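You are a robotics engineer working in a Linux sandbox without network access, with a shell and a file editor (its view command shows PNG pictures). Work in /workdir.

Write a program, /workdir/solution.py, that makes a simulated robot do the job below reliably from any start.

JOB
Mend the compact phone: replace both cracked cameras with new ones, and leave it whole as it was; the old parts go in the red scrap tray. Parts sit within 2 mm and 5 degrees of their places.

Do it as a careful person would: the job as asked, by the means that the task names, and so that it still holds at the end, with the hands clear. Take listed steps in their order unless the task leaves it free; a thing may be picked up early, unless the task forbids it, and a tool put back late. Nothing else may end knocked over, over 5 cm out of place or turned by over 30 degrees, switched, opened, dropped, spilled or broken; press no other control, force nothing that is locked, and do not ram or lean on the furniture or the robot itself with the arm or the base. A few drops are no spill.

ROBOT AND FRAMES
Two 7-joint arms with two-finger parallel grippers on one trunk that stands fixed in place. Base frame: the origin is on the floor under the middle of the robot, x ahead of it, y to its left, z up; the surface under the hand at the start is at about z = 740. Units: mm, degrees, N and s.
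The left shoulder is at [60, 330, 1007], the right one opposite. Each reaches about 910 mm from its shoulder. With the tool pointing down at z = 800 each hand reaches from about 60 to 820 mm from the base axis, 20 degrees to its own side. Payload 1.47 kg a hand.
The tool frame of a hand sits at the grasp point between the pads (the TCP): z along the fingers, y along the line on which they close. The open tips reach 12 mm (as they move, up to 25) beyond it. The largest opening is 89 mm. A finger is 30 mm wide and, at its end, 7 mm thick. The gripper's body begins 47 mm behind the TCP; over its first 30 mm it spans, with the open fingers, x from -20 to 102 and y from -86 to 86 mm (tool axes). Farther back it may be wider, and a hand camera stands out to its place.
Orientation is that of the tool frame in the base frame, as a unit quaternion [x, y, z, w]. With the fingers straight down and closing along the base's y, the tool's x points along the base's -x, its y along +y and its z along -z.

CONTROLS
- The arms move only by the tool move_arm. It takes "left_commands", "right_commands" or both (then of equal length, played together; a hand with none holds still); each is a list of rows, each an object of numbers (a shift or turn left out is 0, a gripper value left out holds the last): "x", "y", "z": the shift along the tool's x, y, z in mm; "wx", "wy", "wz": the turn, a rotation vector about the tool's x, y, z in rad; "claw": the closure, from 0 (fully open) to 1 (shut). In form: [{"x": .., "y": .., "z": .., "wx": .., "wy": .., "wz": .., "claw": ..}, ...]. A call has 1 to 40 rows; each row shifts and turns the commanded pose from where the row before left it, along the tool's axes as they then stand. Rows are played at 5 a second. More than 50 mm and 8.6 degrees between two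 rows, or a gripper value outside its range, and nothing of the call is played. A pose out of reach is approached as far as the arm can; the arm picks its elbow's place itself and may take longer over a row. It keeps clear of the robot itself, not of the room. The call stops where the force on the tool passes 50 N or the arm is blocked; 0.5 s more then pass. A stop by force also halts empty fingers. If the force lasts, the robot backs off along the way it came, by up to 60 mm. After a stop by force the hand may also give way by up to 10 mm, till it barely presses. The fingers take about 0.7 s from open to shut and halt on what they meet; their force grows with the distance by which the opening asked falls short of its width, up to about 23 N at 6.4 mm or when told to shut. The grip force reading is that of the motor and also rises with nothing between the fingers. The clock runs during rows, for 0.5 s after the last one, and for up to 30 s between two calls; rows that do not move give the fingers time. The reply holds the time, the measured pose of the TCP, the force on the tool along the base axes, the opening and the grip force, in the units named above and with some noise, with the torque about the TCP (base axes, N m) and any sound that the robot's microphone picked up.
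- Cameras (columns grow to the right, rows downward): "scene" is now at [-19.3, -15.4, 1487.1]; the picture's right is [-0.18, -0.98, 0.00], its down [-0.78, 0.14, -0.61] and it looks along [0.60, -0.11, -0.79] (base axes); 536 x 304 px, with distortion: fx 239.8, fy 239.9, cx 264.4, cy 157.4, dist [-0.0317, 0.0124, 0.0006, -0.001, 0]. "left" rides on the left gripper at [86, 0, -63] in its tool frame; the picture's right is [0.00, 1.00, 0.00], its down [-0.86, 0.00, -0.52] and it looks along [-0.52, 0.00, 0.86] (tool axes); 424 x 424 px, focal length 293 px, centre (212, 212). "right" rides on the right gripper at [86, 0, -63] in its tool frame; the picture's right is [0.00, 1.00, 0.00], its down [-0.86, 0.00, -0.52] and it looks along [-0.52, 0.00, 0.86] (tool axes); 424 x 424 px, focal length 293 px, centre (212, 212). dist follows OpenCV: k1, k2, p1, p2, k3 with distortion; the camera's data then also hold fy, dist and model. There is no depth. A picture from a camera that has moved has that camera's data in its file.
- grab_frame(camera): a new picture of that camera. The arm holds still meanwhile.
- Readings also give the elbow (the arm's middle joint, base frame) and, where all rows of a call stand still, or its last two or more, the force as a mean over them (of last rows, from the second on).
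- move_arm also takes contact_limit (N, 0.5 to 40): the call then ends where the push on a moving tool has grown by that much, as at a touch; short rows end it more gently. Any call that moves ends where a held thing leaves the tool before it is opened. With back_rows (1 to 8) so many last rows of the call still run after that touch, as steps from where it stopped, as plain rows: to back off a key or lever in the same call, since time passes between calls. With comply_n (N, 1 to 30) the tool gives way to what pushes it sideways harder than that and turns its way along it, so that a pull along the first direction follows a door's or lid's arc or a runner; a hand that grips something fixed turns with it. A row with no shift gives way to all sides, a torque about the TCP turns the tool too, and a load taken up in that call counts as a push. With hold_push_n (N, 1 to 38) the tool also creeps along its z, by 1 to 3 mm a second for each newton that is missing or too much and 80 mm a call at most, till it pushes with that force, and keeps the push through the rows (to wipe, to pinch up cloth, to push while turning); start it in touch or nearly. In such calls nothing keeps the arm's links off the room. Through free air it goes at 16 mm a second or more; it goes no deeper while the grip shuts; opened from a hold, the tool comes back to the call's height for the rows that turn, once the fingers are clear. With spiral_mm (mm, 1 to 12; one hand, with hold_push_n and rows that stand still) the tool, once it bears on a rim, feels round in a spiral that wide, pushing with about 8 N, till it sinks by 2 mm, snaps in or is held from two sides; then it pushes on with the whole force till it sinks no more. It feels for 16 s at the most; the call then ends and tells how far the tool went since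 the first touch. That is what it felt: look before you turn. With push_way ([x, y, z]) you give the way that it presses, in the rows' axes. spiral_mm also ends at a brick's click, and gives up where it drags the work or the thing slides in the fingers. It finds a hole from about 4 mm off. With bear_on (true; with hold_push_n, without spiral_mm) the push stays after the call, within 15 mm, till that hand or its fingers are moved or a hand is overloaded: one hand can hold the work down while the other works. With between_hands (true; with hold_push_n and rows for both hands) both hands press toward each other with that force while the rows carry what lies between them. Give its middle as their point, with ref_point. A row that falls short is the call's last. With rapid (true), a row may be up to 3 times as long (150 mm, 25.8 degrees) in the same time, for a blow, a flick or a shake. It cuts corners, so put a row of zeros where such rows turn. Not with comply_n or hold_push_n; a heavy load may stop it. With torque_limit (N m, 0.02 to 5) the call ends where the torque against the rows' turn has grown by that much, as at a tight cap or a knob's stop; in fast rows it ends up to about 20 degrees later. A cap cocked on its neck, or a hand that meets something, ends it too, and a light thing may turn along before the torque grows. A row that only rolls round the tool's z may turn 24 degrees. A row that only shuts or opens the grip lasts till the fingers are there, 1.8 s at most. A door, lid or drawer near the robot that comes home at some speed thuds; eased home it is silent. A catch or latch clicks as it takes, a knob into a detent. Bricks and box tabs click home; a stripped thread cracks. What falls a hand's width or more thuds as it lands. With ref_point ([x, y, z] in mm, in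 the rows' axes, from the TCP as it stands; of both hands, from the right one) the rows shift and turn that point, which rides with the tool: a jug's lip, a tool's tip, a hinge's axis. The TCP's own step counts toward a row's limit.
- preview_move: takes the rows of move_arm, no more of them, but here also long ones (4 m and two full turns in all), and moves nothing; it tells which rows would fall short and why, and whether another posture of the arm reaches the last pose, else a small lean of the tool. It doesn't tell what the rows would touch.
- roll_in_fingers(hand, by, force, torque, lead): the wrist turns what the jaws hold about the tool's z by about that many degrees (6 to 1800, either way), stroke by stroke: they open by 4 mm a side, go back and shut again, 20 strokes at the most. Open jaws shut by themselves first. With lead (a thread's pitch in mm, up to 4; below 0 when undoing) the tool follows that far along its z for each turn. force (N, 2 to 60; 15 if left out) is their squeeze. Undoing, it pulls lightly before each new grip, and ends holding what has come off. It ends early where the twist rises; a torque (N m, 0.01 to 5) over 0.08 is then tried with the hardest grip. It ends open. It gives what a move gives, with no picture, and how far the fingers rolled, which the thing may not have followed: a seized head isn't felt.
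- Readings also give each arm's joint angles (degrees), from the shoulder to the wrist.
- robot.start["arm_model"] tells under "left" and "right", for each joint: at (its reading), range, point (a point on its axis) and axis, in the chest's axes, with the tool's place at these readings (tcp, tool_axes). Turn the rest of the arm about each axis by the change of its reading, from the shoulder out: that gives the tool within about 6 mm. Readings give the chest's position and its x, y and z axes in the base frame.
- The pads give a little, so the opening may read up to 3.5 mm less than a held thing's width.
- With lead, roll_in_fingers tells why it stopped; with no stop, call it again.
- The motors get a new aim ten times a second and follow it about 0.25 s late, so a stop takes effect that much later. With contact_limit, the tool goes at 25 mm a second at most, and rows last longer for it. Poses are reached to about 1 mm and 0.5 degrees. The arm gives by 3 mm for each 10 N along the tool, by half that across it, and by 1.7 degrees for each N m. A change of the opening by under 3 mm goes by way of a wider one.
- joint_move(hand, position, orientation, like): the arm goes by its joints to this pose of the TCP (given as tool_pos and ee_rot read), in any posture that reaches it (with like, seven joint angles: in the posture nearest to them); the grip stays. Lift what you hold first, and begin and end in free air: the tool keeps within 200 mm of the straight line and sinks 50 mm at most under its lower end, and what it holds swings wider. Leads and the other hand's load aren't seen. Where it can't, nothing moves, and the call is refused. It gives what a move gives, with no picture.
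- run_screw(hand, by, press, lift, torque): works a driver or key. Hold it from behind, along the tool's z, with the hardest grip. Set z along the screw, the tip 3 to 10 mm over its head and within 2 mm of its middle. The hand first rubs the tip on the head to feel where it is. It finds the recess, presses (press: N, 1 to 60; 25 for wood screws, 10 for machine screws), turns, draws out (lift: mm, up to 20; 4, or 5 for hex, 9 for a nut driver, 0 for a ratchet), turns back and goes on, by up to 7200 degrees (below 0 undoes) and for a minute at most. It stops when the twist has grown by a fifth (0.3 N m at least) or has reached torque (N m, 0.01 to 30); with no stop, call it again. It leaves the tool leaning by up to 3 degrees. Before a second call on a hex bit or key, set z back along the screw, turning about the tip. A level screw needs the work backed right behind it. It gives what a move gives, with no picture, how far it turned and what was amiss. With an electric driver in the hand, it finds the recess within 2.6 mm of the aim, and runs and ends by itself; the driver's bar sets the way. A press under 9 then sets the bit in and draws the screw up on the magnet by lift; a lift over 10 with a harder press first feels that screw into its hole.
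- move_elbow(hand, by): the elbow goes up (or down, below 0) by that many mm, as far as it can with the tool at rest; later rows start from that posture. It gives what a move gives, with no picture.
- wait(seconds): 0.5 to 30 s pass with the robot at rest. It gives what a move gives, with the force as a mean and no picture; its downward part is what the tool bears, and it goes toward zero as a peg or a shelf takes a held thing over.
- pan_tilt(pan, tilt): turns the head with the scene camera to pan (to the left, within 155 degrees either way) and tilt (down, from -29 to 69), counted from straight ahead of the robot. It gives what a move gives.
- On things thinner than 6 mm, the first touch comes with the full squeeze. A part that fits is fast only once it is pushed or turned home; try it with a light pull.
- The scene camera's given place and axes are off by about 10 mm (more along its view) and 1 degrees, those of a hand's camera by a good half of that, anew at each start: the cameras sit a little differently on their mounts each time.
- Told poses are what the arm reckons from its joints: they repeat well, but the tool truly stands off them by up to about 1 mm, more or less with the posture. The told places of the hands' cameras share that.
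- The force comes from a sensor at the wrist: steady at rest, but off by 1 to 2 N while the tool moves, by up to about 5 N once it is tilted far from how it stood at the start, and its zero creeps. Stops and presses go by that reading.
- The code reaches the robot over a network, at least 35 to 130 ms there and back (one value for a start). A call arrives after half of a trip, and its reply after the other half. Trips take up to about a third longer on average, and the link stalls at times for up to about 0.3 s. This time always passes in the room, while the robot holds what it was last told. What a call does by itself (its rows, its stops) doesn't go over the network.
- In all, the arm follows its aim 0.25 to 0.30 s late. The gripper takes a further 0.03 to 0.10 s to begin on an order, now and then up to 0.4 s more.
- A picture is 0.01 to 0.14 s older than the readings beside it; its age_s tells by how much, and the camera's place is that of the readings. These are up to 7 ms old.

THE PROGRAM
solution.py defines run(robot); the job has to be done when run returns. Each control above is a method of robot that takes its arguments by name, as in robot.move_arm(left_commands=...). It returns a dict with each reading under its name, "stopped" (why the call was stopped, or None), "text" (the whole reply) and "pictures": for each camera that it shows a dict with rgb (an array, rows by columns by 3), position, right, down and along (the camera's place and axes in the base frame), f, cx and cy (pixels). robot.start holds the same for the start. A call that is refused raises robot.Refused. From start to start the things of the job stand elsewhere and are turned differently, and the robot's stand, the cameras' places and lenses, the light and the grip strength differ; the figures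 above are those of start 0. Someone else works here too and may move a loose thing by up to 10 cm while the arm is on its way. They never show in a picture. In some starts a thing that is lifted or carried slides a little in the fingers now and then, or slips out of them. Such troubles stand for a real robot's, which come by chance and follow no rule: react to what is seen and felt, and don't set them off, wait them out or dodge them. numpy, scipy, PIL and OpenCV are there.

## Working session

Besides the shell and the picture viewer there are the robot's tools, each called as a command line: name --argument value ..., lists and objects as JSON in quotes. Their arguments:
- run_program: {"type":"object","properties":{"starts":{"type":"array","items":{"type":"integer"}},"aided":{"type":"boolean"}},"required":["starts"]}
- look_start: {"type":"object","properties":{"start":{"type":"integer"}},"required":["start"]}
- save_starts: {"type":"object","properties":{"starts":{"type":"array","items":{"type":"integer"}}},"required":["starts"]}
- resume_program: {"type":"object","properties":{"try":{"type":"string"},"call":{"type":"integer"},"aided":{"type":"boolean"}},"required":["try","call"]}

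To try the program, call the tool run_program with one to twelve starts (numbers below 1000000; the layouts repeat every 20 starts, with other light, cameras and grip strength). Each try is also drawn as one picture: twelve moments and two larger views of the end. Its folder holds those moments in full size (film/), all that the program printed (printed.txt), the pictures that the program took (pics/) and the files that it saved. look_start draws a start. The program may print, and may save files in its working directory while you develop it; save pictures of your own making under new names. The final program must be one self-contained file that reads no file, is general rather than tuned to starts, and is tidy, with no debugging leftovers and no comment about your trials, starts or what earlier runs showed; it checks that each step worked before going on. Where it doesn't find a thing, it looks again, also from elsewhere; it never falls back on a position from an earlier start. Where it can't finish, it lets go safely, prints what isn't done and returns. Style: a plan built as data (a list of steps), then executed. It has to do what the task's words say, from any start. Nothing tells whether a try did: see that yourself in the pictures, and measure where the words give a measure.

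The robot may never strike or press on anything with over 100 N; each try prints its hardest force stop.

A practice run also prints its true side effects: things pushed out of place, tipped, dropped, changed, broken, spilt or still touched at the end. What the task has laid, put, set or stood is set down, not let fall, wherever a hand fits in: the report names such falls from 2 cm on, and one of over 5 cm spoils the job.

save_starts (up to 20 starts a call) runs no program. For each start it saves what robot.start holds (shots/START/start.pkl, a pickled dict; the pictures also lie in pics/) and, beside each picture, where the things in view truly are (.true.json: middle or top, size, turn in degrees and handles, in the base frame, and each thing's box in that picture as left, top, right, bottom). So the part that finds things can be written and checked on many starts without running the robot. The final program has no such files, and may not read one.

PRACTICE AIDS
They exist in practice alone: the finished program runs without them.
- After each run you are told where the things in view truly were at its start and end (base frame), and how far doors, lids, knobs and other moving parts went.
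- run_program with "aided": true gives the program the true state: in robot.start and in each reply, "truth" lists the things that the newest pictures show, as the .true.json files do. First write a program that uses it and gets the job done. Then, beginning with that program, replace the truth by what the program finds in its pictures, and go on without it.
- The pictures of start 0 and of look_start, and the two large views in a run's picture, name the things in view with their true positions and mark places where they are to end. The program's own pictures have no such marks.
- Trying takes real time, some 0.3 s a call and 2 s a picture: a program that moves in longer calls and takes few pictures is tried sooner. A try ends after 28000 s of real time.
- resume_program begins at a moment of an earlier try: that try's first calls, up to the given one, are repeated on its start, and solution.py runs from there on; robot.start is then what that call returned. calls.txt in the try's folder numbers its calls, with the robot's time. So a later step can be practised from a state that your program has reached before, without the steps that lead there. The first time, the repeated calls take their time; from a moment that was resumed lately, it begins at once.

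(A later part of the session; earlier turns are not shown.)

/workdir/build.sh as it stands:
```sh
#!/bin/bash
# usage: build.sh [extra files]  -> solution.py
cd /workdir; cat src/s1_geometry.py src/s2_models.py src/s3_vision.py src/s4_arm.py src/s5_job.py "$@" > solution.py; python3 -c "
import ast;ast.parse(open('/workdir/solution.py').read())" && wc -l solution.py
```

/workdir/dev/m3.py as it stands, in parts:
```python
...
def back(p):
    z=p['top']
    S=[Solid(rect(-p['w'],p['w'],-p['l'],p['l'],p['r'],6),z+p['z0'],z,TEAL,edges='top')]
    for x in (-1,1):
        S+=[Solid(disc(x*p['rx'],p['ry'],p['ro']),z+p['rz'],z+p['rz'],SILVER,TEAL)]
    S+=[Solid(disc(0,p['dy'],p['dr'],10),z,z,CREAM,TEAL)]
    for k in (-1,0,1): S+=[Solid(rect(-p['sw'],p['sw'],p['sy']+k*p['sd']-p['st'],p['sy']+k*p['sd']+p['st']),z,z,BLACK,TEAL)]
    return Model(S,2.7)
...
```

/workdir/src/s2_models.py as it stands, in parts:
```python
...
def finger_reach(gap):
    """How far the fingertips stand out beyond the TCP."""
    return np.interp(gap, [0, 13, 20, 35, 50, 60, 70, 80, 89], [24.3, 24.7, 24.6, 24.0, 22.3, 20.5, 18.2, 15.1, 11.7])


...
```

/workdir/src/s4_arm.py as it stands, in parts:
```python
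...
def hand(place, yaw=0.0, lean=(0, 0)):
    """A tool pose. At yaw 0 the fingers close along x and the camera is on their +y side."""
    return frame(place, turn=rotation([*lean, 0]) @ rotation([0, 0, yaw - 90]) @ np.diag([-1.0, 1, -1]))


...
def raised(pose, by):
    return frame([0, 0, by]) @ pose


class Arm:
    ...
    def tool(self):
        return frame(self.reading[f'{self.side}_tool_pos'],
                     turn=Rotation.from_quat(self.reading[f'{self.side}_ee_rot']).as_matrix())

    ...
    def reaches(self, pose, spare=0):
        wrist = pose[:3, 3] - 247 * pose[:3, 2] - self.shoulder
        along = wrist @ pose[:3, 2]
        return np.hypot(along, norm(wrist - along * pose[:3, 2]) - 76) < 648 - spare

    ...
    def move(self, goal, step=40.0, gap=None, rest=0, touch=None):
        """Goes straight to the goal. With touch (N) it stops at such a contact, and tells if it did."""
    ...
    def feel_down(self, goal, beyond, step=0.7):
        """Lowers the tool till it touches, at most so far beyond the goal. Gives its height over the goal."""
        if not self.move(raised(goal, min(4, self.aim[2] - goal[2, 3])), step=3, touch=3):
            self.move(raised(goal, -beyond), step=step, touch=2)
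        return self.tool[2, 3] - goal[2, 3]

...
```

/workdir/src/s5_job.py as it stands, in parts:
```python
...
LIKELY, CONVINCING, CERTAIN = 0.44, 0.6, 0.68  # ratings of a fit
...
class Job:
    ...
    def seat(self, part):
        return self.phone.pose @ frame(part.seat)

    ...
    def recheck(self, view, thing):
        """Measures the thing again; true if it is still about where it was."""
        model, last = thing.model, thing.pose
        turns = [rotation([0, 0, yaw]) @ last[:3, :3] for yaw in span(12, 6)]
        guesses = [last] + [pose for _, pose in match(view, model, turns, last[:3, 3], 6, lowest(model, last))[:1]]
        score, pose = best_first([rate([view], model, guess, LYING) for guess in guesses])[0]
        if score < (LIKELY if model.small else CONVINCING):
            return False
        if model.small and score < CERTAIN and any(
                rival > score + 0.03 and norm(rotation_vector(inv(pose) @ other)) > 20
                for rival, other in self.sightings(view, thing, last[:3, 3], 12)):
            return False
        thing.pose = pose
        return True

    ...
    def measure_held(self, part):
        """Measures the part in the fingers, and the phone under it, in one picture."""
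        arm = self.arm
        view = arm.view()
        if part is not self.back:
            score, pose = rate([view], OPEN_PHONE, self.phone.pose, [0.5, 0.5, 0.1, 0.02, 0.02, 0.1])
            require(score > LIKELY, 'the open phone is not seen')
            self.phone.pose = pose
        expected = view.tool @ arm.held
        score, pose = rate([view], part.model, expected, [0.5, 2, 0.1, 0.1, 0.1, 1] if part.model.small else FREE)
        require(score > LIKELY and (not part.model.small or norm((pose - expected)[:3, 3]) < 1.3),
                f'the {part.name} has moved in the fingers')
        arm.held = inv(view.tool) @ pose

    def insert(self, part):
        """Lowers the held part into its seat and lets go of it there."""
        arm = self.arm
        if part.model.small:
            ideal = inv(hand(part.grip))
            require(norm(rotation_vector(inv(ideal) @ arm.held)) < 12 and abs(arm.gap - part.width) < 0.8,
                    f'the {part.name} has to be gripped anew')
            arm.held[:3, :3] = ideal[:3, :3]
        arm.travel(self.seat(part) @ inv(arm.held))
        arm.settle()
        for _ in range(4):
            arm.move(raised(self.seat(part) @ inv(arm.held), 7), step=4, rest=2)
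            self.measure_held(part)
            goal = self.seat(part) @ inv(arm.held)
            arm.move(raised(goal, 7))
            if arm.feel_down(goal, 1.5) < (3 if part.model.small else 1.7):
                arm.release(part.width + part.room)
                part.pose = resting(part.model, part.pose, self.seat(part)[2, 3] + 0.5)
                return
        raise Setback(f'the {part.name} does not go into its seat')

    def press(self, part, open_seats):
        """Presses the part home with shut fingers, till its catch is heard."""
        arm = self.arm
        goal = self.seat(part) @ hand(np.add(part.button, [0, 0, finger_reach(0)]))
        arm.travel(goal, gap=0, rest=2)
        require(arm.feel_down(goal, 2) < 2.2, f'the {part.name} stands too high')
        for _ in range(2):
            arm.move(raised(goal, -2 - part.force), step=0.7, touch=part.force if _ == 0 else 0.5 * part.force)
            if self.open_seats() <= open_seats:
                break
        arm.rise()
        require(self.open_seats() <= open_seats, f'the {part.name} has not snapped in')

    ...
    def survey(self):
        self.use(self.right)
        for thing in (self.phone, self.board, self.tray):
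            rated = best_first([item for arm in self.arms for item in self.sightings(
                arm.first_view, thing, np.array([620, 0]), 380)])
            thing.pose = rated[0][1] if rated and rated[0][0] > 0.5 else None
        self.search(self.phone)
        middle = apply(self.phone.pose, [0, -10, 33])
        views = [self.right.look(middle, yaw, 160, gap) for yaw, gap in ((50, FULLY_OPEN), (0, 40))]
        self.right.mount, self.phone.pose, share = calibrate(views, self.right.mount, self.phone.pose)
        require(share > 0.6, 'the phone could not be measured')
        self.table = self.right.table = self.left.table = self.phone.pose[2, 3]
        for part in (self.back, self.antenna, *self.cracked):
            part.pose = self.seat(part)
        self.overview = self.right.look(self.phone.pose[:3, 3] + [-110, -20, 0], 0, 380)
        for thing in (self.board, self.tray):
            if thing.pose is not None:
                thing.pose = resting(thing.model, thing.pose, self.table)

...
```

```bash
cd /workdir && cat dev/tv.py dev/lg.py dev/vv.py; ls dev; cat runs/016_start3/trace.txt | head -40; cat runs/016_start25/trace.txt | cut -c1-200
```

```text
import sys,pickle,time; sys.path.insert(0,'/workdir/dev')
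exec(''.join(open('/workdir/src/'+f).read() for f in ('s1_geometry.py','s2_models.py','s3_vision.py')))
from lg import load,get,sheet
np.set_printoptions(suppress=True,precision=2,linewidth=200)
def V(e,mount=MOUNT): return View(e['pic'],e['p'],e['gap'],mount)
def vec(T): return np.r_[T[:3,3],rotation_vector(T)]
def overlay(view,items,c=None,rad=None,size=400,gain=1.4):
    items=[(m,inv(view.camera)@T) for m,T in items]
    if c is None:
        uv=np.vstack([view.pixels(apply(T,m.corners)) for m,T in items]) if items else np.array([[0,0],[424,424]]); lo,hi=np.clip(uv.min(0),0,424),np.clip(uv.max(0),0,424); c=(lo+hi)/2
        rad=rad or (hi-lo).max()/2+10
    s=size/2/rad
    M=np.array([[-s,0,(c[0]+rad)*s],[0,-s,(c[1]+rad)*s]],float)
    o=cv2.warpAffine(view.rgb*(0.7+0.3*view.clear[...,None]),M,(size,size),flags=cv2.INTER_CUBIC)
    o=np.clip(255*(np.clip(o,0,255)/255.)**(1/gain),0,255).astype(np.uint8)
    for m,T in items:
        uv=view.pixels(apply(T,m.points[m.seen(inv(T)[:3,3])]))@M[:,:2].T+M[:,2]
        for p in np.clip(uv,-999,9999): cv2.circle(o,tuple(int(round(v*8)) for v in p),8,(255,0,255),-1,cv2.LINE_AA,3)
    return o
def turns(step,full=360): return [rotation([0,0,a]) for a in range(0,full,step)]
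import pickle, numpy as np, cv2, sys
def load(run): return pickle.load(open(f'/workdir/runs/{run}/log.pkl','rb'))
def sheet(ims,out,cols,labels=None):
    H=max(i.shape[0] for i in ims); W=max(i.shape[1] for i in ims)
    rows=(len(ims)+cols-1)//cols
    S=np.zeros((rows*H,cols*W,3),np.uint8)
    for k,i in enumerate(ims):
        i=np.ascontiguousarray(i)
        if i.ndim==2: i=np.dstack([i]*3)
        if labels: cv2.putText(i,str(labels[k]),(3,12),cv2.FONT_HERSHEY_SIMPLEX,0.45,(255,255,0),1)
        S[k//cols*H:k//cols*H+i.shape[0],k%cols*W:k%cols*W+i.shape[1]]=i
    cv2.imwrite(out,S[:,:,::-1])
if __name__=='__main__':
    L=load(sys.argv[1]); tags=sys.argv[3:]
    E=[e for t in tags for e in L if e['tag']==t]
    sheet([e['pic']['rgb'][::-1,::-1].copy() if e['cam']!='scene' else e['pic']['rgb'] for e in E],'/tmp/s.png',int(sys.argv[2]),[e['tag'] for e in E])
def proj(pic,X):
    d=np.asarray(X,float)-pic['position']
    return np.stack([pic['cx']+pic['f']*(d@pic['right'])/(d@pic['along']),pic['cy']+pic['f']*(d@pic['down'])/(d@pic['along'])],-1)
def crop(rgb,c,r,s,gain=1):
    M=np.array([[-s,0,(c[0]+r)*s],[0,-s,(c[1]+r)*s]],float)
    o=cv2.warpAffine(rgb,M,(int(2*r*s),int(2*r*s)),flags=cv2.INTER_CUBIC)
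    return np.clip(255*(o/255.)**(1/gain),0,255).astype(np.uint8)
def ortho(pic,c,z,w,h,s,gain=1.0):
    # picture: right = -x, down = +y  (as the turned hand picture)
    xs=c[0]+w/2-(np.arange(int(w*s))+.5)/s; ys=c[1]-h/2+(np.arange(int(h*s))+.5)/s
    X,Y=np.meshgrid(xs,ys); uv=proj(pic,np.stack([X,Y,np.full_like(X,z)],-1)).astype(np.float32)
    o=cv2.remap(pic['rgb'],uv[...,0],uv[...,1],cv2.INTER_CUBIC)
    return np.clip(255*(o/255.)**(1/gain),0,255).astype(np.uint8)
def grid(o,w,h,s,step=10):
    o=o.copy()
    for x in np.arange(-(w//2//step)*step,w/2,step):
        u=int((w/2-x)*s); o[::4,min(u,o.shape[1]-1)]=(255,0,255); cv2.putText(o,str(int(x)),(u+2,o.shape[0]-4),0,0.4,(255,255,0),1)
    for y in np.arange(-(h//2//step)*step,h/2,step):
        v=int((h/2+y)*s); o[min(v,o.shape[0]-1),::4]=(255,0,255); cv2.putText(o,str(int(y)),(2,v-2),0,0.4,(255,255,0),1)
    return o
def get(L,t): return [e for e in L if e['tag']==t][0]
# usage: vv.py run cols size v1[:x,y,r] ...   shows logged views with the things' believed poses (from the next view) drawn in
from tv import *
import os
L=load(sys.argv[1]); cols=int(sys.argv[2]); size=int(sys.argv[3]); ims=[]; labs=[]
MOD={'phone':None,'scrap':TRAY,'spares':BOARD,'back':BACK_COVER,'antenna':ANTENNA_COVER,'cracked':CRACKED_CAMERA,'new':FRESH_CAMERA}
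for a in sys.argv[4:]:
    n,*r=a.split(':'); n=int(n); e=L[n]; v=V(e,e['mount']); nxt=L[min(n+1,len(L)-1)]
    items=[(MOD[k.split()[0].rstrip('0123456789')],T) for k,T in nxt['things'].items() if T is not None and MOD[k.split()[0].rstrip('0123456789')]] if os.environ.get('O') else []
    c,rad=np.array([212,212.]),212
    if r:
        x=[float(t) for t in r[0].split(',')]
        if len(x)==1: c,rad=v.pixels(apply(inv(v.mount),[0,0,26])),x[0]
        else: c,rad=v.pixels(apply(inv(v.camera),x[:3])),x[3]
    ims.append(overlay(v,items,c,rad,size)); labs.append('v%d'%n)
sheet(ims,'/tmp/s.png',cols,labs)
a1.py
a2.py
arm1.py
e1.py
e2.py
e3.py
e4.py
e5.py
e6.py
e7.py
e8.py
e9.py
hook.py
lg.py
lib0.py
m1.py
m2.py
m3.py
m4.py
m5.py
m6.py
mont.py
t1.py
t2.py
t3.py
t4.py
t5.py
t6.py
tv.py
v0.py
vv.py
    0 survey
    4  sightings -> phone v-1 [[0.64 T(681.5 50.6 741.0 y-0.0 t0.0)] [0.63 T(681.7 50.7 740.9 y-0.2 t0.0)]]
    4  sightings -> phone v-1 [[0.54 T(673.6 52.4 736.2 y0.1 t0.0)] [0.54 T(673.4 52.5 736.4 y0.1 t0.0)]]
    4  sightings -> spares board v-1 [[0.98 T(554.4 -86.5 742.7 y6.3 t0.0)] [0.98 T(554.4 -86.5 742.7 y-173.7 t0.0)]]
    4  sightings -> spares board v-1 [[0.95 T(551.5 -89.6 734.6 y-172.7 t0.0)] [0.95 T(551.5 -89.6 734.6 y7.3 t0.0)]]
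    4  sightings -> scrap tray v-1 [[0.55 T(385.9 31.9 739.7 y-179.0 t0.0)] [0.55 T(385.9 31.9 739.7 y1.0 t0.0)]]
    4  sightings -> scrap tray v-1 [[0.82 T(727.6 288.8 729.6 y179.7 t0.0)] [0.82 T(727.6 288.8 729.6 y-0.3 t0.0)]]
    4  search phone
   15      * fresh camera (527.0, -85.0, 755.0) -84.0 0
   15      * fresh camera (577.0, -80.0, 755.0) -84.0 0
   15      * back cover (680.0, 50.0, 771.0) -90.0 0
   15      * cracked camera (667.0, 3.0, 771.0) -90.0 0
   15      * cracked camera (693.0, 3.0, 771.0) -90.0 0
   15      * red scrap tray (730.0, 285.0, 750.0) -90.0 0
   15      * spares board (553.0, -87.0, 745.0) -84.0 0
   15      * front cover (588.0, 560.0, 749.0) -90.0 0
   15   sightings -> phone v0 [[0.91 T(679.7 50.0 739.9 y0.0 t0.0)] [0.37 T(680.0 49.1 738.9 y179.9 t0.0)]]
   20   sightings -> phone v1 [[0.95 T(679.8 49.7 739.6 y-0.0 t0.1)] [0.49 T(679.8 49.7 739.6 y180.0 t0.1)]]
   20   confirm -> phone True 0.74 T(679.9 50.1 740.2 y-0.1 t0.0)
   27 search new camera
   30  sightings -> new camera v6 [[0.83 T(578.0 -86.3 747.6 y6.4 t0.0)] [0.83 T(578.0 -86.4 747.5 y6.2 t0.0)]]
   36  sightings -> new camera v7 [[0.86 T(577.5 -85.0 749.7 y6.0 t0.0)] [0.86 T(577.5 -85.0 749.7 y6.1 t0.0)]]
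   36  confirm -> new camera True 0.82 T(577.5 -84.1 751.0 y5.7 t0.0)
   36 search new camera
   40  sightings -> new camera v9 [[0.82 T(527.2 -91.5 747.9 y6.9 t0.0)] [0.82 T(527.2 -91.4 748.0 y6.6 t0.0)]]
   46  sightings -> new camera v10 [[0.86 T(527.9 -91.0 748.8 y5.8 t0.0)] [0.85 T(528.0 -90.8 749.2 y6.4 t0.0)]]
   46  confirm -> new camera True 0.84 T(528.0 -89.9 750.7 y6.3 t0.0)
   46 take_off back cover
   49  recheck -> back cover v12 True 0.95 T(679.6 50.4 765.6 y-0.0 t0.1) seat [-0.2 -0.1  0. ] y0.0 mis 0.22
   49  grasp back cover
   49 PRINT take off the back cover: the back cover lies too far away
   49 take_off back cover
   51  recheck -> back cover v13 True 0.95 T(679.6 50.5 765.7 y-0.0 t0.1) seat [-0.2  0.1  0.1] y-0.0 mis 0.23
   51  grasp back cover
   51 PRINT take off the back cover: the back cover lies too far away
   51 take_off back cover
   52  recheck -> back cover v14 True 0.95 T(679.6 50.4 765.6 y-0.1 t0.1) seat [-0.2  0.  -0. ] y-0.0 mis 0.23
   52  grasp back cover
   52 PRINT take off the back cover: the back cover lies too far away
   52 take_off back cover
    0 survey
    4  sightings -> phone v-1 [[0.97 T(685.5 -47.7 740.3 y-0.2 t0.0)] [0.97 T(684.6 -48.1 741.1 y-0.0 t0.0)]]
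    4  sightings -> phone v-1 [[0.52 T(681.9 -49.4 741.2 y-0.3 t0.0)] [0.52 T(682.4 -49.6 740.8 y-0.1 t0.0)]]
    4  sightings -> spares board v-1 [[0.99 T(555.0 -232.3 742.1 y-9.8 t0.0)] [0.99 T(555.0 -232.3 742.1 y170.2 t0.0)]]
    4  sightings -> spares board v-1 [[0.70 T(911.6 -72.0 742.4 y-103.7 t0.0)] [0.70 T(911.6 -72.0 742.4 y76.3 t0.0)]]
    4  sightings -> scrap tray v-1 [[0.76 T(394.0 -171.7 738.8 y89.9 t0.0)] [0.76 T(394.0 -171.7 738.8 y-90.1 t0.0)]]
    4  sightings -> scrap tray v-1 [[0.86 T(738.9 186.8 738.2 y179.8 t0.0)] [0.86 T(738.9 186.8 738.2 y-0.2 t0.0)]]
    4  search phone
   16      * fresh camera (528.0, -224.0, 755.0) -100.0 0
   16      * fresh camera (577.0, -233.0, 755.0) -100.0 0
   16      * back cover (680.0, -50.0, 771.0) -90.0 0
   16      * cracked camera (667.0, -97.0, 771.0) -90.0 0
   16      * cracked camera (693.0, -97.0, 771.0) -90.0 0
   16      * red scrap tray (730.0, 185.0, 750.0) -90.0 0
   16      * spares board (552.0, -233.0, 745.0) -100.0 0
   16      * front cover (588.0, 460.0, 749.0) -90.0 0
   16   sightings -> phone v0 [[0.89 T(681.4 -52.2 743.4 y0.2 t0.0)] [0.43 T(681.9 -53.8 741.7 y-179.9 t0.0)]]
   20   sightings -> phone v1 [[0.83 T(680.8 -51.7 741.5 y0.1 t0.2)] [0.43 T(680.8 -52.5 740.8 y-179.9 t0.1)]]
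   20   confirm -> phone True 0.61 T(681.1 -51.5 742.1 y-0.1 t0.1)
   27 search new camera
   30  sightings -> new camera v6 [[0.85 T(577.2 -239.8 749.7 y-10.0 t0.0)] [0.85 T(577.2 -239.8 749.7 y-10.2 t0.0)]]
   35  sightings -> new camera v7 [[0.86 T(577.1 -239.4 750.3 y-9.9 t0.0)] [0.85 T(577.1 -239.4 750.3 y-9.7 t0.0)]]
   35  confirm -> new camera True 0.85 T(577.1 -238.5 751.8 y-10.2 t0.0)
   35 search new camera
   39  sightings -> new camera v9 [[0.83 T(527.0 -232.1 747.9 y-10.2 t0.0)] [0.83 T(527.0 -232.1 747.9 y-10.5 t0.0)]]
   44  sightings -> new camera v10 [[0.83 T(527.7 -230.9 749.9 y-9.7 t0.0)] [0.83 T(527.8 -231.0 749.7 y-9.5 t0.0)]]
   44  confirm -> new camera True 0.84 T(527.7 -229.5 752.3 y-10.2 t0.0)
   44 take_off back cover
   48  recheck -> back cover v12 True 0.94 T(680.9 -50.6 767.0 y-0.0 t0.1) seat [-0.   0.1 -0.2] y0.0 mis 0.18
   48  grasp back cover
   50   recheck -> back cover v13 True 0.90 T(680.8 -50.7 767.3 y-0.0 t0.1) seat [-0.1  0.1  0.1] y0.0 mis 0.20
   54   feel_down -> 0.11 xy [-0.1  0.6] F [0.1, 0.2, -0.1] gap 71.5
   56   set_gap -> 60.1 F [0.1, 0.1, 0.0]
   57   ~ heard: pop F [0.0, 0.0, -0.4] z 796.4
   58  lay_down [right]
   65   feel_down -> 0.47 xy [-0.1  0. ] F [-0.1, 0.0, 0.5] gap 60.1
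   66   set_gap -> 72.4 F [0.2, 0.1, 0.2]
   68     * antenna cover (680.0, -91.0, 770.0) -90.0 0
   68     * back cover (578.0, -68.0, 745.0) -90.0 0
   68  recheck -> back cover v14 True 0.93 T(578.9 -68.8 741.0 y-0.1 t0.0)
   68 take_off antenna cover
   70  recheck -> antenna cover v15 True 0.89 T(680.7 -91.6 768.3 y0.2 t0.1) seat [-0.1  0.2 -0.1] y0.3 mis 0.38
   70  grasp antenna cover
   72   recheck -> antenna cover v16 True 0.88 T(680.7 -92.0 768.2 y-0.0 t0.1) seat [-0.2 -0.2 -0.2] y0.1 mis 0.31
   76   feel_down -> -0.24 xy [-0.1  0.5] F [0.2, 0.0, 0.0] gap 54.0
   78   set_gap -> 46.1 F [-0.5, -0.1, 2.1]
   79   ~ heard: pop F [0.4, 0.3, -0.3] z 798.8
   80  lay_down [right]
   87   feel_down -> -0.08 xy [0.4 0.5] F [0.3, 0.1, 0.3] gap 46.1
   88   set_gap -> 58.4 F [0.2, 0.0, -0.1]
   91     * antenna cover (582.0, 40.0, 742.0) -90.0 0
   91  recheck -> antenna cover v17 True 0.90 T(583.2 40.1 741.1 y-0.1 t0.0)
   91 scrap cracked camera
   93  recheck -> scrap tray v18 True 0.81 T(732.3 184.9 740.7 y-180.0 t0.0)
   95  recheck -> cracked camera v19 True 0.70 T(667.8 -103.4 767.0 y-0.6 t0.1) seat [-0.   0.1 -0. ] y-0.6 mis 0.22
   95  grasp cracked camera
   97   sightings -> cracked camera v20 [[0.69 T(667.7 -104.1 766.5 y-89.6 t0.0)] [0.67 T(667.8 -103.5 767.1 y-88.4 t0.0)]]
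   97   recheck -> cracked camera v20 False -1.00 T(667.8 -103.4 767.0 y-0.6 t0.1) seat [-0.   0.1 -0. ] y-0.6 mis 0.22
   97   search cracked camera
   99    sightings -> cracked camera v21 [[0.71 T(667.8 -104.2 765.6 y-0.1 t0.0)] [0.63 T(696.7 -112.9 749.5 y-0.8 t0.0)]]
  105    sightings -> cracked camera v22 [[0.74 T(667.8 -103.4 766.6 y0.3 t0.0)] [0.74 T(667.9 -103.4 766.6 y0.6 t0.0)]]
  105    confirm -> cracked camera True 0.78 T(667.7 -103.2 767.0 y-0.2 t0.0) seat [-0.1  0.3  0. ] y-0.1 mis 0.35
  110   sightings -> cracked camera v24 [[0.66 T(667.8 -103.2 767.3 y-0.9 t0.0)] [0.66 T(667.8 -103.3 767.1 y-0.4 t0.0)]]
  110   recheck -> cracked camera v24 True -1.00 T(667.8 -103.4 767.0 y-0.4 t0.0) seat [-0.   0.1  0. ] y-0.4 mis 0.19
  115   feel_down -> -0.24 xy [-0.1 -0.3] F [0.0, 0.0, 0.0] gap 14.4
  116   set_gap -> 8.8 F [0.3, 0.3, 2.3]
  118   ~ heard: pop F [0.2, 0.2, -0.1] z 802.8
  122     * cracked camera (705.0, 163.0, 784.0) -142.0 20
  122  recheck -> scrap tray v25 True 0.97 T(730.5 185.2 740.2 y-179.9 t0.0)
  126  feel_down -> -2.78 xy [0. 0.] F [0.0, 0.3, 0.8] gap 8.8
  128  set_gap -> 22.4 F [-0.1, 0.1, 0.1]
  131     * cracked camera (707.0, 164.0, 748.0) -141.0 0
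  131  recheck -> cracked camera v26 True 0.77 T(704.4 160.3 744.9 y-51.0 t0.0)
  131 scrap cracked camera
  133  recheck -> scrap tray v27 True 0.95 T(730.9 185.3 740.4 y-180.0 t0.0)
  135  recheck -> cracked camera v28 True 0.70 T(693.8 -103.4 767.0 y0.9 t0.1) seat [ 0.   0.2 -0. ] y0.9 mis 0.35
  135  grasp cracked camera
  138   recheck -> cracked camera v29 True 0.69 T(693.7 -103.3 767.0 y0.1 t0.1) seat [-0.1  0.2 -0. ] y0.2 mis 0.28
  141   feel_down -> 0.41 xy [ 0.1 -0.1] F [-0.1, 0.0, -0.1] gap 14.8
  142   set_gap -> 8.8 F [-0.6, 0.0, 1.4]
  144   ~ heard: pop F [0.1, 0.0, -0.2] z 802.3
  148     * cracked camera (702.0, 199.0, 786.0) -141.0 28
  148  recheck -> scrap tray v30 True 0.98 T(730.8 185.1 740.3 y-180.0 t0.0)
  153  feel_down -> -3.28 xy [-0.2  0.6] F [-0.1, 0.3, 0.6] gap 8.8
  154  set_gap -> 21.1 F [-0.4, 0.3, 0.4]
  158     * cracked camera (709.0, 162.0, 748.0) -141.0 0
  158     * cracked camera (706.0, 199.0, 748.0) -143.0 0
  158     * red scrap tray (732.0, 184.0, 750.0) -90.0 0
  158  recheck -> cracked camera v31 True 0.76 T(702.7 196.0 745.0 y-52.5 t0.0)
  158 fit_in new camera 3
  161  recheck -> new camera v32 True 0.84 T(576.9 -238.8 751.8 y-9.7 t0.0)
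  161  grasp new camera
  163   recheck -> new camera v33 True 0.82 T(576.7 -238.7 751.8 y-10.2 t0.0)
  168   feel_down -> 0.41 xy [ 0.  -0.4] F [0.0, -0.1, 0.0] gap 27.6
  170   set_gap -> 13.2 F [0.1, -0.1, 0.0]
  172  insert new camera
  176      * fresh camera (693.0, -97.0, 778.0) -90.0 1
  176   measure_held -> [0.8, 0.65] 0.80 held [-0.02, 0.07, -0.29] rot [-0.   0.   0.2] phone T(680.4 -50.8 741.0 y-0.0 t0.1)
  180   feel_down -> 1.39 xy [ 0.1 -0.3] F [-0.1, -0.1, 0.2] gap 13.2
  181   set_gap -> 19.2 F [0.0, -0.1, 0.2]
  184     * fresh camera (693.0, -98.0, 772.0) -90.0 0
  184  recheck -> new camera v35 True 0.71 T(693.4 -103.7 767.3 y-0.0 t0.0) seat [ 0.1 -0.2  0.5] y0.0 mis 0.25
  184  press new camera 3
  188   ~ heard: snap F [0.1, -0.1, 0.4] z 800.2
  188   feel_down -> 0.08 xy [-0.2  0.3] F [0.1, -0.1, 0.4] gap 0.0
  192     * fresh camera (693.0, -97.0, 771.0) -90.0 0
  192  recheck -> new camera v36 True 0.75 T(693.8 -103.0 767.2 y0.2 t0.0) seat [0.4 0.5 0.4] y0.2 mis 0.67
  192 fit_in new camera 2
  194  recheck -> new camera v37 True 0.83 T(527.8 -229.7 752.2 y-9.9 t0.0)
  194  grasp new camera
  196   recheck -> new camera v38 True 0.78 T(527.6 -229.6 752.2 y-9.8 t0.0)
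  201   feel_down -> 0.20 xy [-0.2 -0. ] F [-0.2, -0.1, 0.1] gap 27.6
  202   set_gap -> 13.2 F [-0.1, -0.1, 0.0]
  204  insert new camera
  209      * fresh camera (667.0, -98.0, 777.0) -91.0 1
  209   measure_held -> [0.9, 0.67] 0.90 held [-0.01, -0.59, -0.19] rot [-0.  -0.  -0.3] phone T(681.0 -51.0 741.0 y-0.0 t0.1)
  212   feel_down -> 1.18 xy [ 0.2 -0.3] F [0.1, -0.2, 0.3] gap 13.2
  214   set_gap -> 19.2 F [0.0, -0.2, 0.2]
  216     * fresh camera (667.0, -98.0, 772.0) -90.0 0
  216  recheck -> new camera v40 True 0.72 T(668.1 -103.8 767.4 y0.2 t0.0) seat [ 0.2 -0.1  0.5] y0.2 mis 0.32
  216  press new camera 2
  220   ~ heard: snap F [0.2, -0.2, 0.4] z 800.1
  220   feel_down -> -0.03 xy [-0.4 -0.3] F [0.2, -0.2, 0.4] gap 0.0
  224     * fresh camera (667.0, -97.0, 771.0) -90.0 0
  224  recheck -> new camera v41 True 0.74 T(667.8 -103.2 767.3 y-0.2 t0.0) seat [-0.1  0.5  0.5] y-0.2 mis 0.54
  224 fit_in antenna cover 1
  226  recheck -> antenna cover v42 True 0.86 T(583.2 39.8 741.0 y-0.1 t0.0)
  226  grasp antenna cover
  228   recheck -> antenna cover v43 True 0.87 T(583.3 40.0 740.9 y-0.0 t0.0)
  234   feel_down -> 0.65 xy [-0.1  0.2] F [-0.1, -0.1, 0.2] gap 60.8
  236   set_gap -> 46.1 F [-0.1, 0.0, 0.0]
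  238  insert antenna cover
  243      * antenna cover (680.0, -92.0, 777.0) -90.0 0
  243   measure_held -> [0.81, 0.83] 0.83 held [-0.04, -0.97, -0.83] rot [ 0.1 -0.6  0.1] phone T(680.5 -50.7 740.8 y-0.0 t0.1)
  247   ~ heard: snap F [-0.5, -0.5, 0.1] z 793.0
  247   feel_down -> -0.13 xy [ 0.2 -0.4] F [-0.5, -0.5, 0.1] gap 46.1
  248   set_gap -> 53.6 F [-0.1, 0.0, -0.2]
  250  recheck -> antenna cover v45 True 0.89 T(680.7 -91.6 768.4 y-0.0 t0.0) seat [0.3 0.1 0.4] y0.0 mis 0.28
  250  press antenna cover 1
  255   feel_down -> 0.50 xy [0.  0.3] F [0.0, 0.0, 0.6] gap 0.0
  259  recheck -> antenna cover v46 True 0.90 T(680.8 -91.6 768.2 y-0.2 t0.0) seat [0.3 0.1 0.2] y-0.2 mis 0.39
  259 fit_in back cover 0
  261  recheck -> back cover v47 True 0.92 T(578.7 -69.3 740.5 y-0.1 t0.0)
  261  grasp back cover
  264   recheck -> back cover v48 True 0.92 T(578.8 -69.3 740.3 y-0.1 t0.0)
  270   feel_down -> -0.95 xy [-0.8  0. ] F [-0.3, 0.1, 0.2] gap 74.8
  271   set_gap -> 60.1 F [0.1, 0.2, 0.2]
  274  insert back cover
  278      * back cover (680.0, -51.0, 778.0) -90.0 0
  278   measure_held -> [0.88] 0.88 held [-0.03, -0.74, 0.96] rot [-0.   0.1 -0.2] phone T(680.5 -50.7 740.8 y-0.0 t0.1)
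  282   feel_down -> 1.13 xy [ 0.4 -0. ] F [-0.2, 0.0, 0.7] gap 60.1
  283   set_gap -> 72.4 F [-0.1, 0.0, 0.1]
  285     * back cover (680.0, -50.0, 772.0) -90.0 0
  285  recheck -> back cover v50 True 0.90 T(681.0 -50.6 767.6 y-0.3 t0.0) seat [0.5 0.1 0.8] y-0.3 mis 0.82
  285  press back cover 0
  290   feel_down -> 1.16 xy [ 0.1 -0.2] F [0.2, 0.3, 0.9] gap 0.0
  294   ~ heard: snap F [-0.7, -0.1, 1.3] z 798.6
  297  recheck -> back cover v51 True 0.92 T(680.9 -50.9 766.8 y-0.2 t0.0) seat [ 0.4 -0.2 -0. ] y-0.2 mis 0.72
  301 PRINT The phone is mended.
```

```bash
cd /workdir && cat > dev/ed.py <<'EOF'
def sub(path,*pairs):
    s=open('/workdir/src/'+path).read()
    for a,b in pairs:
        assert s.count(a)==1,(s.count(a),a)
        s=s.replace(a,b)
    open('/workdir/src/'+path,'w').write(s)
EOF
git init -q . 2>/dev/null; printf 'runs/\nshots/\npics/\nstart0/\n' > .gitignore; git add -A >/dev/null 2>&1; git -c user.name=a -c user.email=a@b commit -qm "pipeline" ; 
cd dev && python3 - <<'EOF'
from ed import sub
sub('s5_job.py',
("""        for part in (self.back, self.antenna, *self.cracked):
            part.pose = self.seat(part)
""","""        for part in (self.back, self.antenna, *self.cracked):
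            part.pose = self.seat(part)
        while self.back.grip[1] > -40 and not self.right.reaches(self.back.pose @ hand(self.back.grip), 8):
            self.back.grip, self.back.button = (np.add(at, [0, -5, 0]) for at in (self.back.grip, self.back.button))
"""),
("""            if arm.feel_down(goal, 1.5) < (3 if part.model.small else 1.7):
""","""            arm.feel_down(goal, 1.5)
            if arm.tool[2, 3] < max(goal[2, 3] + 2.2, self.table + 30.4 + finger_reach(arm.gap)):
"""),
("""        for _ in range(2):
            arm.move(raised(goal, -2 - part.force), step=0.7, touch=part.force if _ == 0 else 0.5 * part.force)
""","""        for share in (1, 0.5):
            arm.move(raised(goal, -2 - part.force), step=0.7, touch=share * part.force)
"""),
("""        if model.small and score < CERTAIN and any(
                rival > score + 0.03 and""","""        if model.small and score < CONVINCING and any(
                rival > score + 0.05 and"""),
("norm((pose - expected)[:3, 3]) < 1.3","norm((pose - expected)[:3, 3]) < 1.7"),
)
EOF
cd .. && ./build.sh dev/hook.py; cat dev/t6.py | head -60
```

```text
1128 solution.py
from tv import *
cv2.setNumThreads(1)
rng=np.random.default_rng(1); cases=[]
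for run in ('015_start0','015_start12','014_start14','014_start15'):
    L=load(run); m=None
    if 'mount' not in L[0]: m=calibrate_fingers(V(get(L,'closed0')))
    for e in L:
        if run=='015_start12' and int(e['tag'][1:])>138 or run=='015_start0' and int(e['tag'][1:])>50: continue
        v=V(e,e.get('mount',m))
        if any('cover' in o['name'] and abs(o['centre'][2]-770.5)<2 for o in e['truth']): continue
        for o in e['truth']:
            if 'camera' in o['name'] and o['tilt']<3 and o['centre'][2]<773:
                G=frame([*o['centre'][:2],o['centre'][2]-4.5],o['yaw']+90)@frame([0,-5.5,0])
                uv=v.pixels(apply(inv(v.camera),G[:3,3]))
                if norm(v.eye-G[:3,3])<290 and (np.abs(uv-212)<180).all() and sample(cv2.erode(v.clear,np.ones((21,21))),uv[None,None])[0,0]>.9: cases.append((v,o['name'][0],G,rng.uniform(-30,30,2)))
cases=[cases[i] for i in rng.permutation(len(cases))[:90]]
for ring,log in ((5,1),):
    t=time.time(); out={}
    for v,k,G,off in cases:
        M=FRESH_CAMERA if k=='f' else CRACKED_CAMERA; ph=G[2,3]>760
        r=match(v,M,turns(15),G[:2,3]+off,40,767 if ph else 744)
        ok=[i for i,(s,T) in enumerate(r) if norm(v.pixels(apply(inv(v.camera),T[:3,3]+[0,0,4]))-v.pixels(apply(inv(v.camera),G[:3,3]+[0,0,4])))<5 and abs(wrapped(heading(T[:,0])-heading(G[:,0])))<16]
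        out.setdefault((k,ph),[]).append((ok[0] if ok else 99, r[ok[0]][0] if ok else 0))
    print('%.0f ms/turn'%((time.time()-t)/len(cases)/24*1e3),{k:(len(a),[int(sum(x[0]<n for x in a)) for n in (4,12,30)],round(float(np.median([x[1] for x in a])),2)) for k,a in out.items()})bash: git: command not found
```

run_program --starts '[23,30,27,32,34,44]' --aided true

```text
start 23: the program ran to its end; ended at 313 s after 222 calls; force stops 0; side effects: none; picture: runs/017_start23/film.png
truly, at the start (base frame, mm): fresh camera middle [527.0, -85.0, 755.0], turned -84.0 degrees; fresh camera middle [577.0, -80.0, 755.0], turned -84.0 degrees; back cover middle [680.0, 50.0, 771.0], turned -90.0 degrees; mend scrap top [730.0, 285.0, 744.0], turned -90.0 degrees; spares board middle [553.0, -87.0, 745.0], turned -84.0 degrees
truly, at the end (base frame, mm): antenna cover middle [680.0, 9.0, 770.0], turned -90.0 degrees; back cover middle [680.0, 50.0, 771.0], turned -90.0 degrees; cracked camera middle [707.0, 315.0, 748.0], turned -87.0 degrees; cracked camera middle [700.0, 276.0, 748.0], turned -90.0 degrees; mend scrap top [730.0, 285.0, 744.0], turned -90.0 degrees; front cover middle [588.0, 560.0, 749.0], turned -90.0 degrees
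The phone is mended.
cpu 21 clock   313  pics 48

start 30: the program ran to its end; ended at 370 s after 264 calls; force stops 0; side effects: none; picture: runs/017_start30/film.png
truly, at the start (base frame, mm): fresh camera middle [574.0, -154.0, 755.0], turned -67.0 degrees; fresh camera middle [620.0, -134.0, 755.0], turned -67.0 degrees; back cover middle [680.0, 0.0, 771.0], turned -90.0 degrees; mend scrap top [730.0, 235.0, 744.0], turned -90.0 degrees; spares board middle [599.0, -148.0, 745.0], turned -67.0 degrees
truly, at the end (base frame, mm): back cover middle [680.0, 0.0, 772.0], turned -90.0 degrees; cracked camera middle [707.0, 212.0, 748.0], turned -140.0 degrees; cracked camera middle [702.0, 263.0, 748.0], turned -90.0 degrees; mend scrap top [731.0, 234.0, 744.0], turned -89.0 degrees; front cover middle [588.0, 510.0, 749.0], turned -90.0 degrees
fit the back cover: the back cover has not snapped in
Not done: fit the back cover
cpu 23 clock   370  pics 52

start 27: the program ran to its end; ended at 303 s after 226 calls; force stops 0; side effects: none; picture: runs/017_start27/film.png
truly, at the start (base frame, mm): fresh camera middle [633.0, -324.0, 755.0], turned -111.0 degrees; fresh camera middle [679.0, -343.0, 755.0], turned -111.0 degrees; back cover middle [680.0, -150.0, 771.0], turned -90.0 degrees; mend scrap top [730.0, 85.0, 744.0], turned -90.0 degrees; spares board middle [654.0, -338.0, 745.0], turned -111.0 degrees; red scrap tray middle [730.0, 85.0, 750.0], turned -90.0 degrees
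truly, at the end (base frame, mm): back cover middle [680.0, -150.0, 771.0], turned -90.0 degrees; mend scrap top [730.0, 85.0, 744.0], turned -90.0 degrees; front cover middle [588.0, 360.0, 749.0], turned -90.0 degrees; back shell middle [575.0, 565.0, 745.0], turned -90.0 degrees
The phone is mended.
cpu 21 clock   303  pics 51

start 32: the program ran to its end; ended at 291 s after 220 calls; force stops 0; side effects: none; picture: runs/017_start32/film.png
truly, at the start (base frame, mm): fresh camera middle [486.0, -322.0, 755.0], turned -81.0 degrees; fresh camera middle [536.0, -315.0, 755.0], turned -81.0 degrees; back cover middle [580.0, -100.0, 771.0], turned -90.0 degrees; mend scrap top [630.0, 135.0, 744.0], turned -90.0 degrees; spares board middle [512.0, -323.0, 745.0], turned -81.0 degrees; red scrap tray middle [630.0, 135.0, 750.0], turned -90.0 degrees
truly, at the end (base frame, mm): back cover middle [580.0, -100.0, 771.0], turned -90.0 degrees; mend scrap top [630.0, 135.0, 744.0], turned -90.0 degrees; front cover middle [488.0, 410.0, 749.0], turned -90.0 degrees; spares board middle [512.0, -323.0, 745.0], turned -81.0 degrees; number keypad middle [570.0, 446.0, 754.0], turned -90.0 degrees; screen window middle [570.0, 378.0, 752.0], turned -90.0 degrees; fascia parts board middle [560.0, 410.0, 745.0], turned -90.0 degrees; back shell middle [475.0, 615.0, 745.0], turned -90.0 degrees; small screen middle [645.0, 438.0, 753.0], turned -90.0 degrees; call keypad middle [645.0, 368.0, 754.0], turned -90.0 degrees
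The phone is mended.
cpu 21 clock   291  pics 48

start 34: the program ran to its end; ended at 303 s after 221 calls; force stops 0; side effects: none; picture: runs/017_start34/film.png
truly, at the start (base frame, mm): fresh camera middle [611.0, -339.0, 755.0], turned -83.0 degrees; fresh camera middle [660.0, -332.0, 755.0], turned -83.0 degrees; back cover middle [580.0, -150.0, 771.0], turned -90.0 degrees; cracked camera middle [567.0, -197.0, 771.0], turned -90.0 degrees; cracked camera middle [593.0, -197.0, 771.0], turned -90.0 degrees; mend scrap top [630.0, 85.0, 744.0], turned -90.0 degrees; spares board middle [636.0, -340.0, 745.0], turned -83.0 degrees; red scrap tray middle [630.0, 85.0, 750.0], turned -90.0 degrees; compact phone leaflet middle [872.0, -170.0, 873.0], turned -82.0 degrees
truly, at the end (base frame, mm): fresh camera middle [593.0, -197.0, 771.0], turned -90.0 degrees; back cover middle [580.0, -150.0, 771.0], turned -90.0 degrees; mend scrap top [630.0, 85.0, 744.0], turned -90.0 degrees; front cover middle [488.0, 360.0, 749.0], turned -90.0 degrees; back shell middle [475.0, 565.0, 745.0], turned -90.0 degrees; number keypad middle [570.0, 396.0, 754.0], turned -90.0 degrees; fascia parts board middle [560.0, 360.0, 745.0], turned -90.0 degrees; screen window middle [570.0, 328.0, 752.0], turned -90.0 degrees; small screen middle [645.0, 388.0, 753.0], turned -90.0 degrees; spares board middle [636.0, -340.0, 745.0], turned -83.0 degrees; call keypad middle [645.0, 318.0, 754.0], turned -90.0 degrees
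The phone is mended.
cpu 23 clock   303  pics 48

start 44: the program ran to its end; ended at 295 s after 220 calls; force stops 0; side effects: none; picture: runs/017_start44/film.png
truly, at the start (base frame, mm): fresh camera middle [599.0, -277.0, 755.0], turned -124.0 degrees; fresh camera middle [640.0, -305.0, 755.0], turned -124.0 degrees; back cover middle [630.0, -50.0, 771.0], turned -90.0 degrees; mend scrap top [680.0, 185.0, 744.0], turned -90.0 degrees; spares board middle [617.0, -295.0, 745.0], turned -124.0 degrees; red scrap tray middle [680.0, 185.0, 750.0], turned -90.0 degrees
truly, at the end (base frame, mm): back cover middle [630.0, -50.0, 771.0], turned -90.0 degrees; mend scrap top [680.0, 185.0, 744.0], turned -90.0 degrees; front cover middle [538.0, 460.0, 749.0], turned -90.0 degrees; screen window middle [620.0, 428.0, 752.0], turned -90.0 degrees; number keypad middle [620.0, 496.0, 754.0], turned -90.0 degrees; fascia parts board middle [610.0, 460.0, 745.0], turned -90.0 degrees; back shell middle [525.0, 665.0, 745.0], turned -90.0 degrees; spares board middle [617.0, -295.0, 745.0], turned -124.0 degrees
The phone is mended.
cpu 20 clock   295  pics 48
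```

```bash
cd /workdir && mkdir -p bak && cp -r src bak/src1; grep -v 'sightings' runs/017_start30/trace.txt | tail -120 | cut -c1-180
```

```text
  125  grasp cracked camera
  128   recheck -> cracked camera v25 True 0.64 T(693.1 -52.4 765.9 y-0.1 t0.0) seat [-0.  -0.1  0. ] y-0.0 mis 0.16
  131   feel_down -> -0.78 xy [ 0.2 -0.1] F [-0.2, 0.0, -0.3] gap 14.8
  132   set_gap -> 8.8 F [-1.3, 0.1, 2.4]
  133   ~ heard: pop F [0.0, -0.1, -0.5] z 801.2
  134  lay_down [right left]
  141   feel_down -> -0.28 xy [-0.  -0.1] F [0.0, 0.0, 0.0] gap 8.8
  142   set_gap -> 25.2 F [0.1, 0.1, -0.3]
  148  grasp cracked camera
  156      * cracked camera (510.0, -49.0, 744.0) -90.0 0
  156   recheck -> cracked camera v26 True 0.76 T(510.1 -53.4 740.1 y-0.7 t0.0)
  161   feel_down -> 0.38 xy [0.3 0.2] F [0.1, 0.5, 0.1] gap 27.6
  163   set_gap -> 13.3 F [0.3, 0.5, 0.3]
  170  ~ gap 13.3 -> 12.7 at [701.7 258.7 806.2]
  170     * cracked camera (702.0, 263.0, 783.0) -90.0 0
  170  recheck -> scrap tray v27 True 0.76 T(731.4 231.2 739.5 y-179.3 t0.0)
  174  feel_down -> -1.57 xy [0.7 0.2] F [0.2, 0.3, 0.3] gap 12.7
  175  set_gap -> 22.0 F [0.3, 0.5, -0.1]
  178     * cracked camera (702.0, 263.0, 748.0) -90.0 0
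  178  recheck -> cracked camera v28 True 0.70 T(702.3 258.1 743.8 y0.5 t0.0)
  178 fit_in new camera 3
  189  recheck -> new camera v29 True 0.78 T(621.9 -138.2 751.2 y23.0 t0.0)
  189  grasp new camera
  191   recheck -> new camera v30 True 0.83 T(622.4 -138.6 751.1 y22.8 t0.0)
  195   feel_down -> -0.20 xy [ 0.2 -0.3] F [-0.2, 0.2, -0.2] gap 27.6
  197   set_gap -> 12.7 F [-0.1, 0.1, -0.1]
  199  insert new camera
  203      * fresh camera (693.0, -47.0, 778.0) -90.0 0
  203   measure_held -> [0.84, 0.59] 0.84 held [-0.07, 0.22, 0.21] rot [-0.  -0.  -0.2] phone T(680.1 0.6 740.2 y-0.2 t0.0)
  206   feel_down -> 2.25 xy [ 0.1 -0.3] F [0.1, 0.1, -0.1] gap 12.7
  207   set_gap -> 19.2 F [0.0, 0.1, 0.0]
  210     * fresh camera (693.0, -47.0, 772.0) -90.0 0
  210  recheck -> new camera v32 True 0.69 T(693.0 -52.6 766.4 y0.4 t0.0) seat [ 0.1 -0.5  0.5] y0.6 mis 0.56
  210  press new camera 3
  214   ~ heard: snap F [-0.3, 0.0, 0.3] z 799.7
  214   feel_down -> 0.54 xy [ 0.5 -0.3] F [-0.3, 0.0, 0.3] gap 0.0
  218     * fresh camera (693.0, -47.0, 771.0) -90.0 0
  218  recheck -> new camera v33 True 0.72 T(693.1 -51.7 766.4 y0.2 t0.0) seat [0.2 0.4 0.6] y0.3 mis 0.52
  218 fit_in new camera 2
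  220  recheck -> new camera v34 True 0.83 T(576.2 -158.2 751.0 y23.0 t0.0)
  220  grasp new camera
  222   recheck -> new camera v35 True 0.83 T(576.5 -158.0 750.9 y23.3 t0.0)
  226   feel_down -> 0.08 xy [0.3 0.7] F [0.0, 0.1, -0.2] gap 27.6
  228   set_gap -> 13.3 F [-0.2, 0.1, -0.1]
  230  insert new camera
  234   ~ gap 13.3 -> 12.7 at [667.2 -51.4 799.5]
  234      * fresh camera (667.0, -47.0, 779.0) -90.0 3
  234   measure_held -> [0.85, 0.63] 0.85 held [-0.01, -1.61, -0.07] rot [-0.   0.   0.3] phone T(680.2 0.6 740.2 y-0.1 t0.0)
  237   feel_down -> 1.94 xy [ 0.4 -0.4] F [-0.3, -0.3, 0.1] gap 12.7
  238   set_gap -> 18.9 F [-0.2, 0.0, 0.1]
  241     * fresh camera (667.0, -48.0, 772.0) -91.0 0
  241  recheck -> new camera v37 True 0.68 T(667.1 -53.0 766.5 y-0.3 t0.0) seat [-0.  -0.9  0.6] y-0.1 mis 0.92
  241  press new camera 2
  245   ~ heard: snap F [-0.3, 0.2, 0.3] z 799.8
  245   feel_down -> 0.61 xy [0.1 0.1] F [-0.3, 0.2, 0.3] gap 0.0
  248     * fresh camera (667.0, -47.0, 771.0) -91.0 0
  248  recheck -> new camera v38 True 0.70 T(667.0 -51.8 766.5 y-0.4 t0.0) seat [-0.1  0.3  0.6] y-0.3 mis 0.31
  248 fit_in antenna cover 1
  250  recheck -> antenna cover v39 True 0.98 T(581.8 109.1 740.2 y-0.1 t0.0)
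  250  grasp antenna cover
  253   recheck -> antenna cover v40 True 0.98 T(581.6 108.9 740.3 y-0.1 t0.0)
  258   feel_down -> -0.06 xy [ 0.3 -0.4] F [-0.3, -0.1, 0.1] gap 60.8
  259   set_gap -> 46.0 F [-0.2, 0.1, 0.1]
  262  insert antenna cover
  266      * antenna cover (680.0, -41.0, 777.0) -90.0 0
  266   measure_held -> [0.9, 0.97] 0.97 held [-0.02, 0.18, -0.05] rot [-0.  -0.  -0.1] phone T(680.3 0.1 740.3 y-0.1 t0.0)
  270   feel_down -> 0.55 xy [0.1 0.2] F [0.0, 0.1, 0.0] gap 46.0
  271   set_gap -> 54.3 F [-0.1, -0.2, -0.2]
  274  recheck -> antenna cover v42 True 0.98 T(680.5 -40.3 767.8 y-0.3 t0.0) seat [0.3 0.6 0.4] y-0.2 mis 0.74
  274  press antenna cover 1
  279   ~ heard: snap F [-0.4, -0.1, 0.2] z 796.7
  279   feel_down -> 0.70 xy [0.2 0.3] F [-0.4, -0.1, 0.2] gap 0.0
  282  recheck -> antenna cover v43 True 0.98 T(680.3 -40.3 767.8 y-0.3 t0.0) seat [0.1 0.6 0.4] y-0.2 mis 0.70
  282 fit_in back cover 0
  284  recheck -> back cover v44 True 0.96 T(576.4 0.2 740.0 y-0.2 t0.0)
  284  grasp back cover
  286   recheck -> back cover v45 True 0.95 T(576.6 -0.1 739.8 y-0.3 t0.0)
  292   feel_down -> 0.37 xy [ 0.  -0.1] F [-0.5, -0.1, -0.3] gap 74.8
  293   set_gap -> 60.1 F [-0.2, 0.3, -0.3]
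  296  insert back cover
  300      * back cover (680.0, 0.0, 778.0) -90.0 0
  300   measure_held -> [0.9] 0.90 held [-0.04, 0.04, -0.16] rot [0.  0.2 0.1] phone T(680.3 0.1 740.3 y-0.1 t0.0)
  304   feel_down -> 0.94 xy [ 0.6 -0.3] F [-0.5, -0.2, 0.2] gap 60.1
  305   set_gap -> 72.0 F [-0.3, 0.0, -0.1]
  307     * back cover (680.0, 0.0, 772.0) -90.0 0
  307  recheck -> back cover v47 True 0.97 T(680.5 0.1 767.3 y-0.3 t0.0) seat [ 0.2 -0.   1. ] y-0.2 mis 0.45
  307  press back cover 0
  312   feel_down -> 1.40 xy [0.6 0.3] F [-0.6, -0.1, 0.7] gap 0.0
  316   ~ heard: snap F [-0.7, -0.5, 1.1] z 799.2
  317   ~ heard: pop F [-0.5, -0.1, -0.3] z 805.4
  317 PRINT fit the back cover: the back cover has not snapped in
  317 fit_in back cover 0
  318  recheck -> back cover v48 True 0.96 T(680.6 0.2 767.3 y-0.3 t0.0) seat [0.3 0.1 1. ] y-0.2 mis 0.56
  318  press back cover 0
  323   feel_down -> 1.30 xy [0.1 0.4] F [-0.7, -0.2, 0.7] gap 0.0
  330   ~ heard: snap F [-0.4, -0.1, 0.8] z 799.1
  331   ~ heard: pop F [0.0, -0.1, -0.6] z 805.4
  331 PRINT fit the back cover: the back cover has not snapped in
  331 fit_in back cover 0
  332  recheck -> back cover v49 True 0.97 T(680.3 0.6 767.3 y-0.4 t0.0) seat [-0.   0.5  1. ] y-0.2 mis 0.69
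  332  press back cover 0
  337   feel_down -> 1.20 xy [0.4 0.2] F [-0.5, -0.2, 0.5] gap 0.0
  341   ~ heard: snap F [-0.8, -0.9, 1.2] z 798.9
  342   ~ heard: pop F [-0.4, -0.3, -0.5] z 805.1
  342 PRINT fit the back cover: the back cover has not snapped in
  342 fit_in back cover 0
  343  recheck -> back cover v50 True 0.96 T(680.2 0.6 767.3 y-0.4 t0.0) seat [-0.1  0.5  1. ] y-0.3 mis 0.77
  343  press back cover 0
  348   feel_down -> 1.40 xy [0.4 0.4] F [-0.5, -0.2, 0.7] gap 0.0
  355   ~ heard: snap F [-0.1, -0.1, 0.8] z 799.3
  355   ~ heard: pop F [-0.4, -0.4, -0.1] z 805.6
  355 PRINT fit the back cover: the back cover has not snapped in
  355 fit_in back cover 0
  357  recheck -> back cover v51 True 0.96 T(680.3 0.5 767.2 y-0.4 t0.0) seat [0.  0.4 0.9] y-0.2 mis 0.64
  357  press back cover 0
  361   feel_down -> 1.20 xy [0.4 0.4] F [-0.3, -0.3, 0.4] gap 0.0
  365   ~ heard: snap F [-0.8, -0.7, 1.2] z 799.1
  366   ~ heard: pop F [-0.2, -0.5, -0.3] z 804.9
  366 PRINT fit the back cover: the back cover has not snapped in
  370 PRINT Not done: fit the back cover
```

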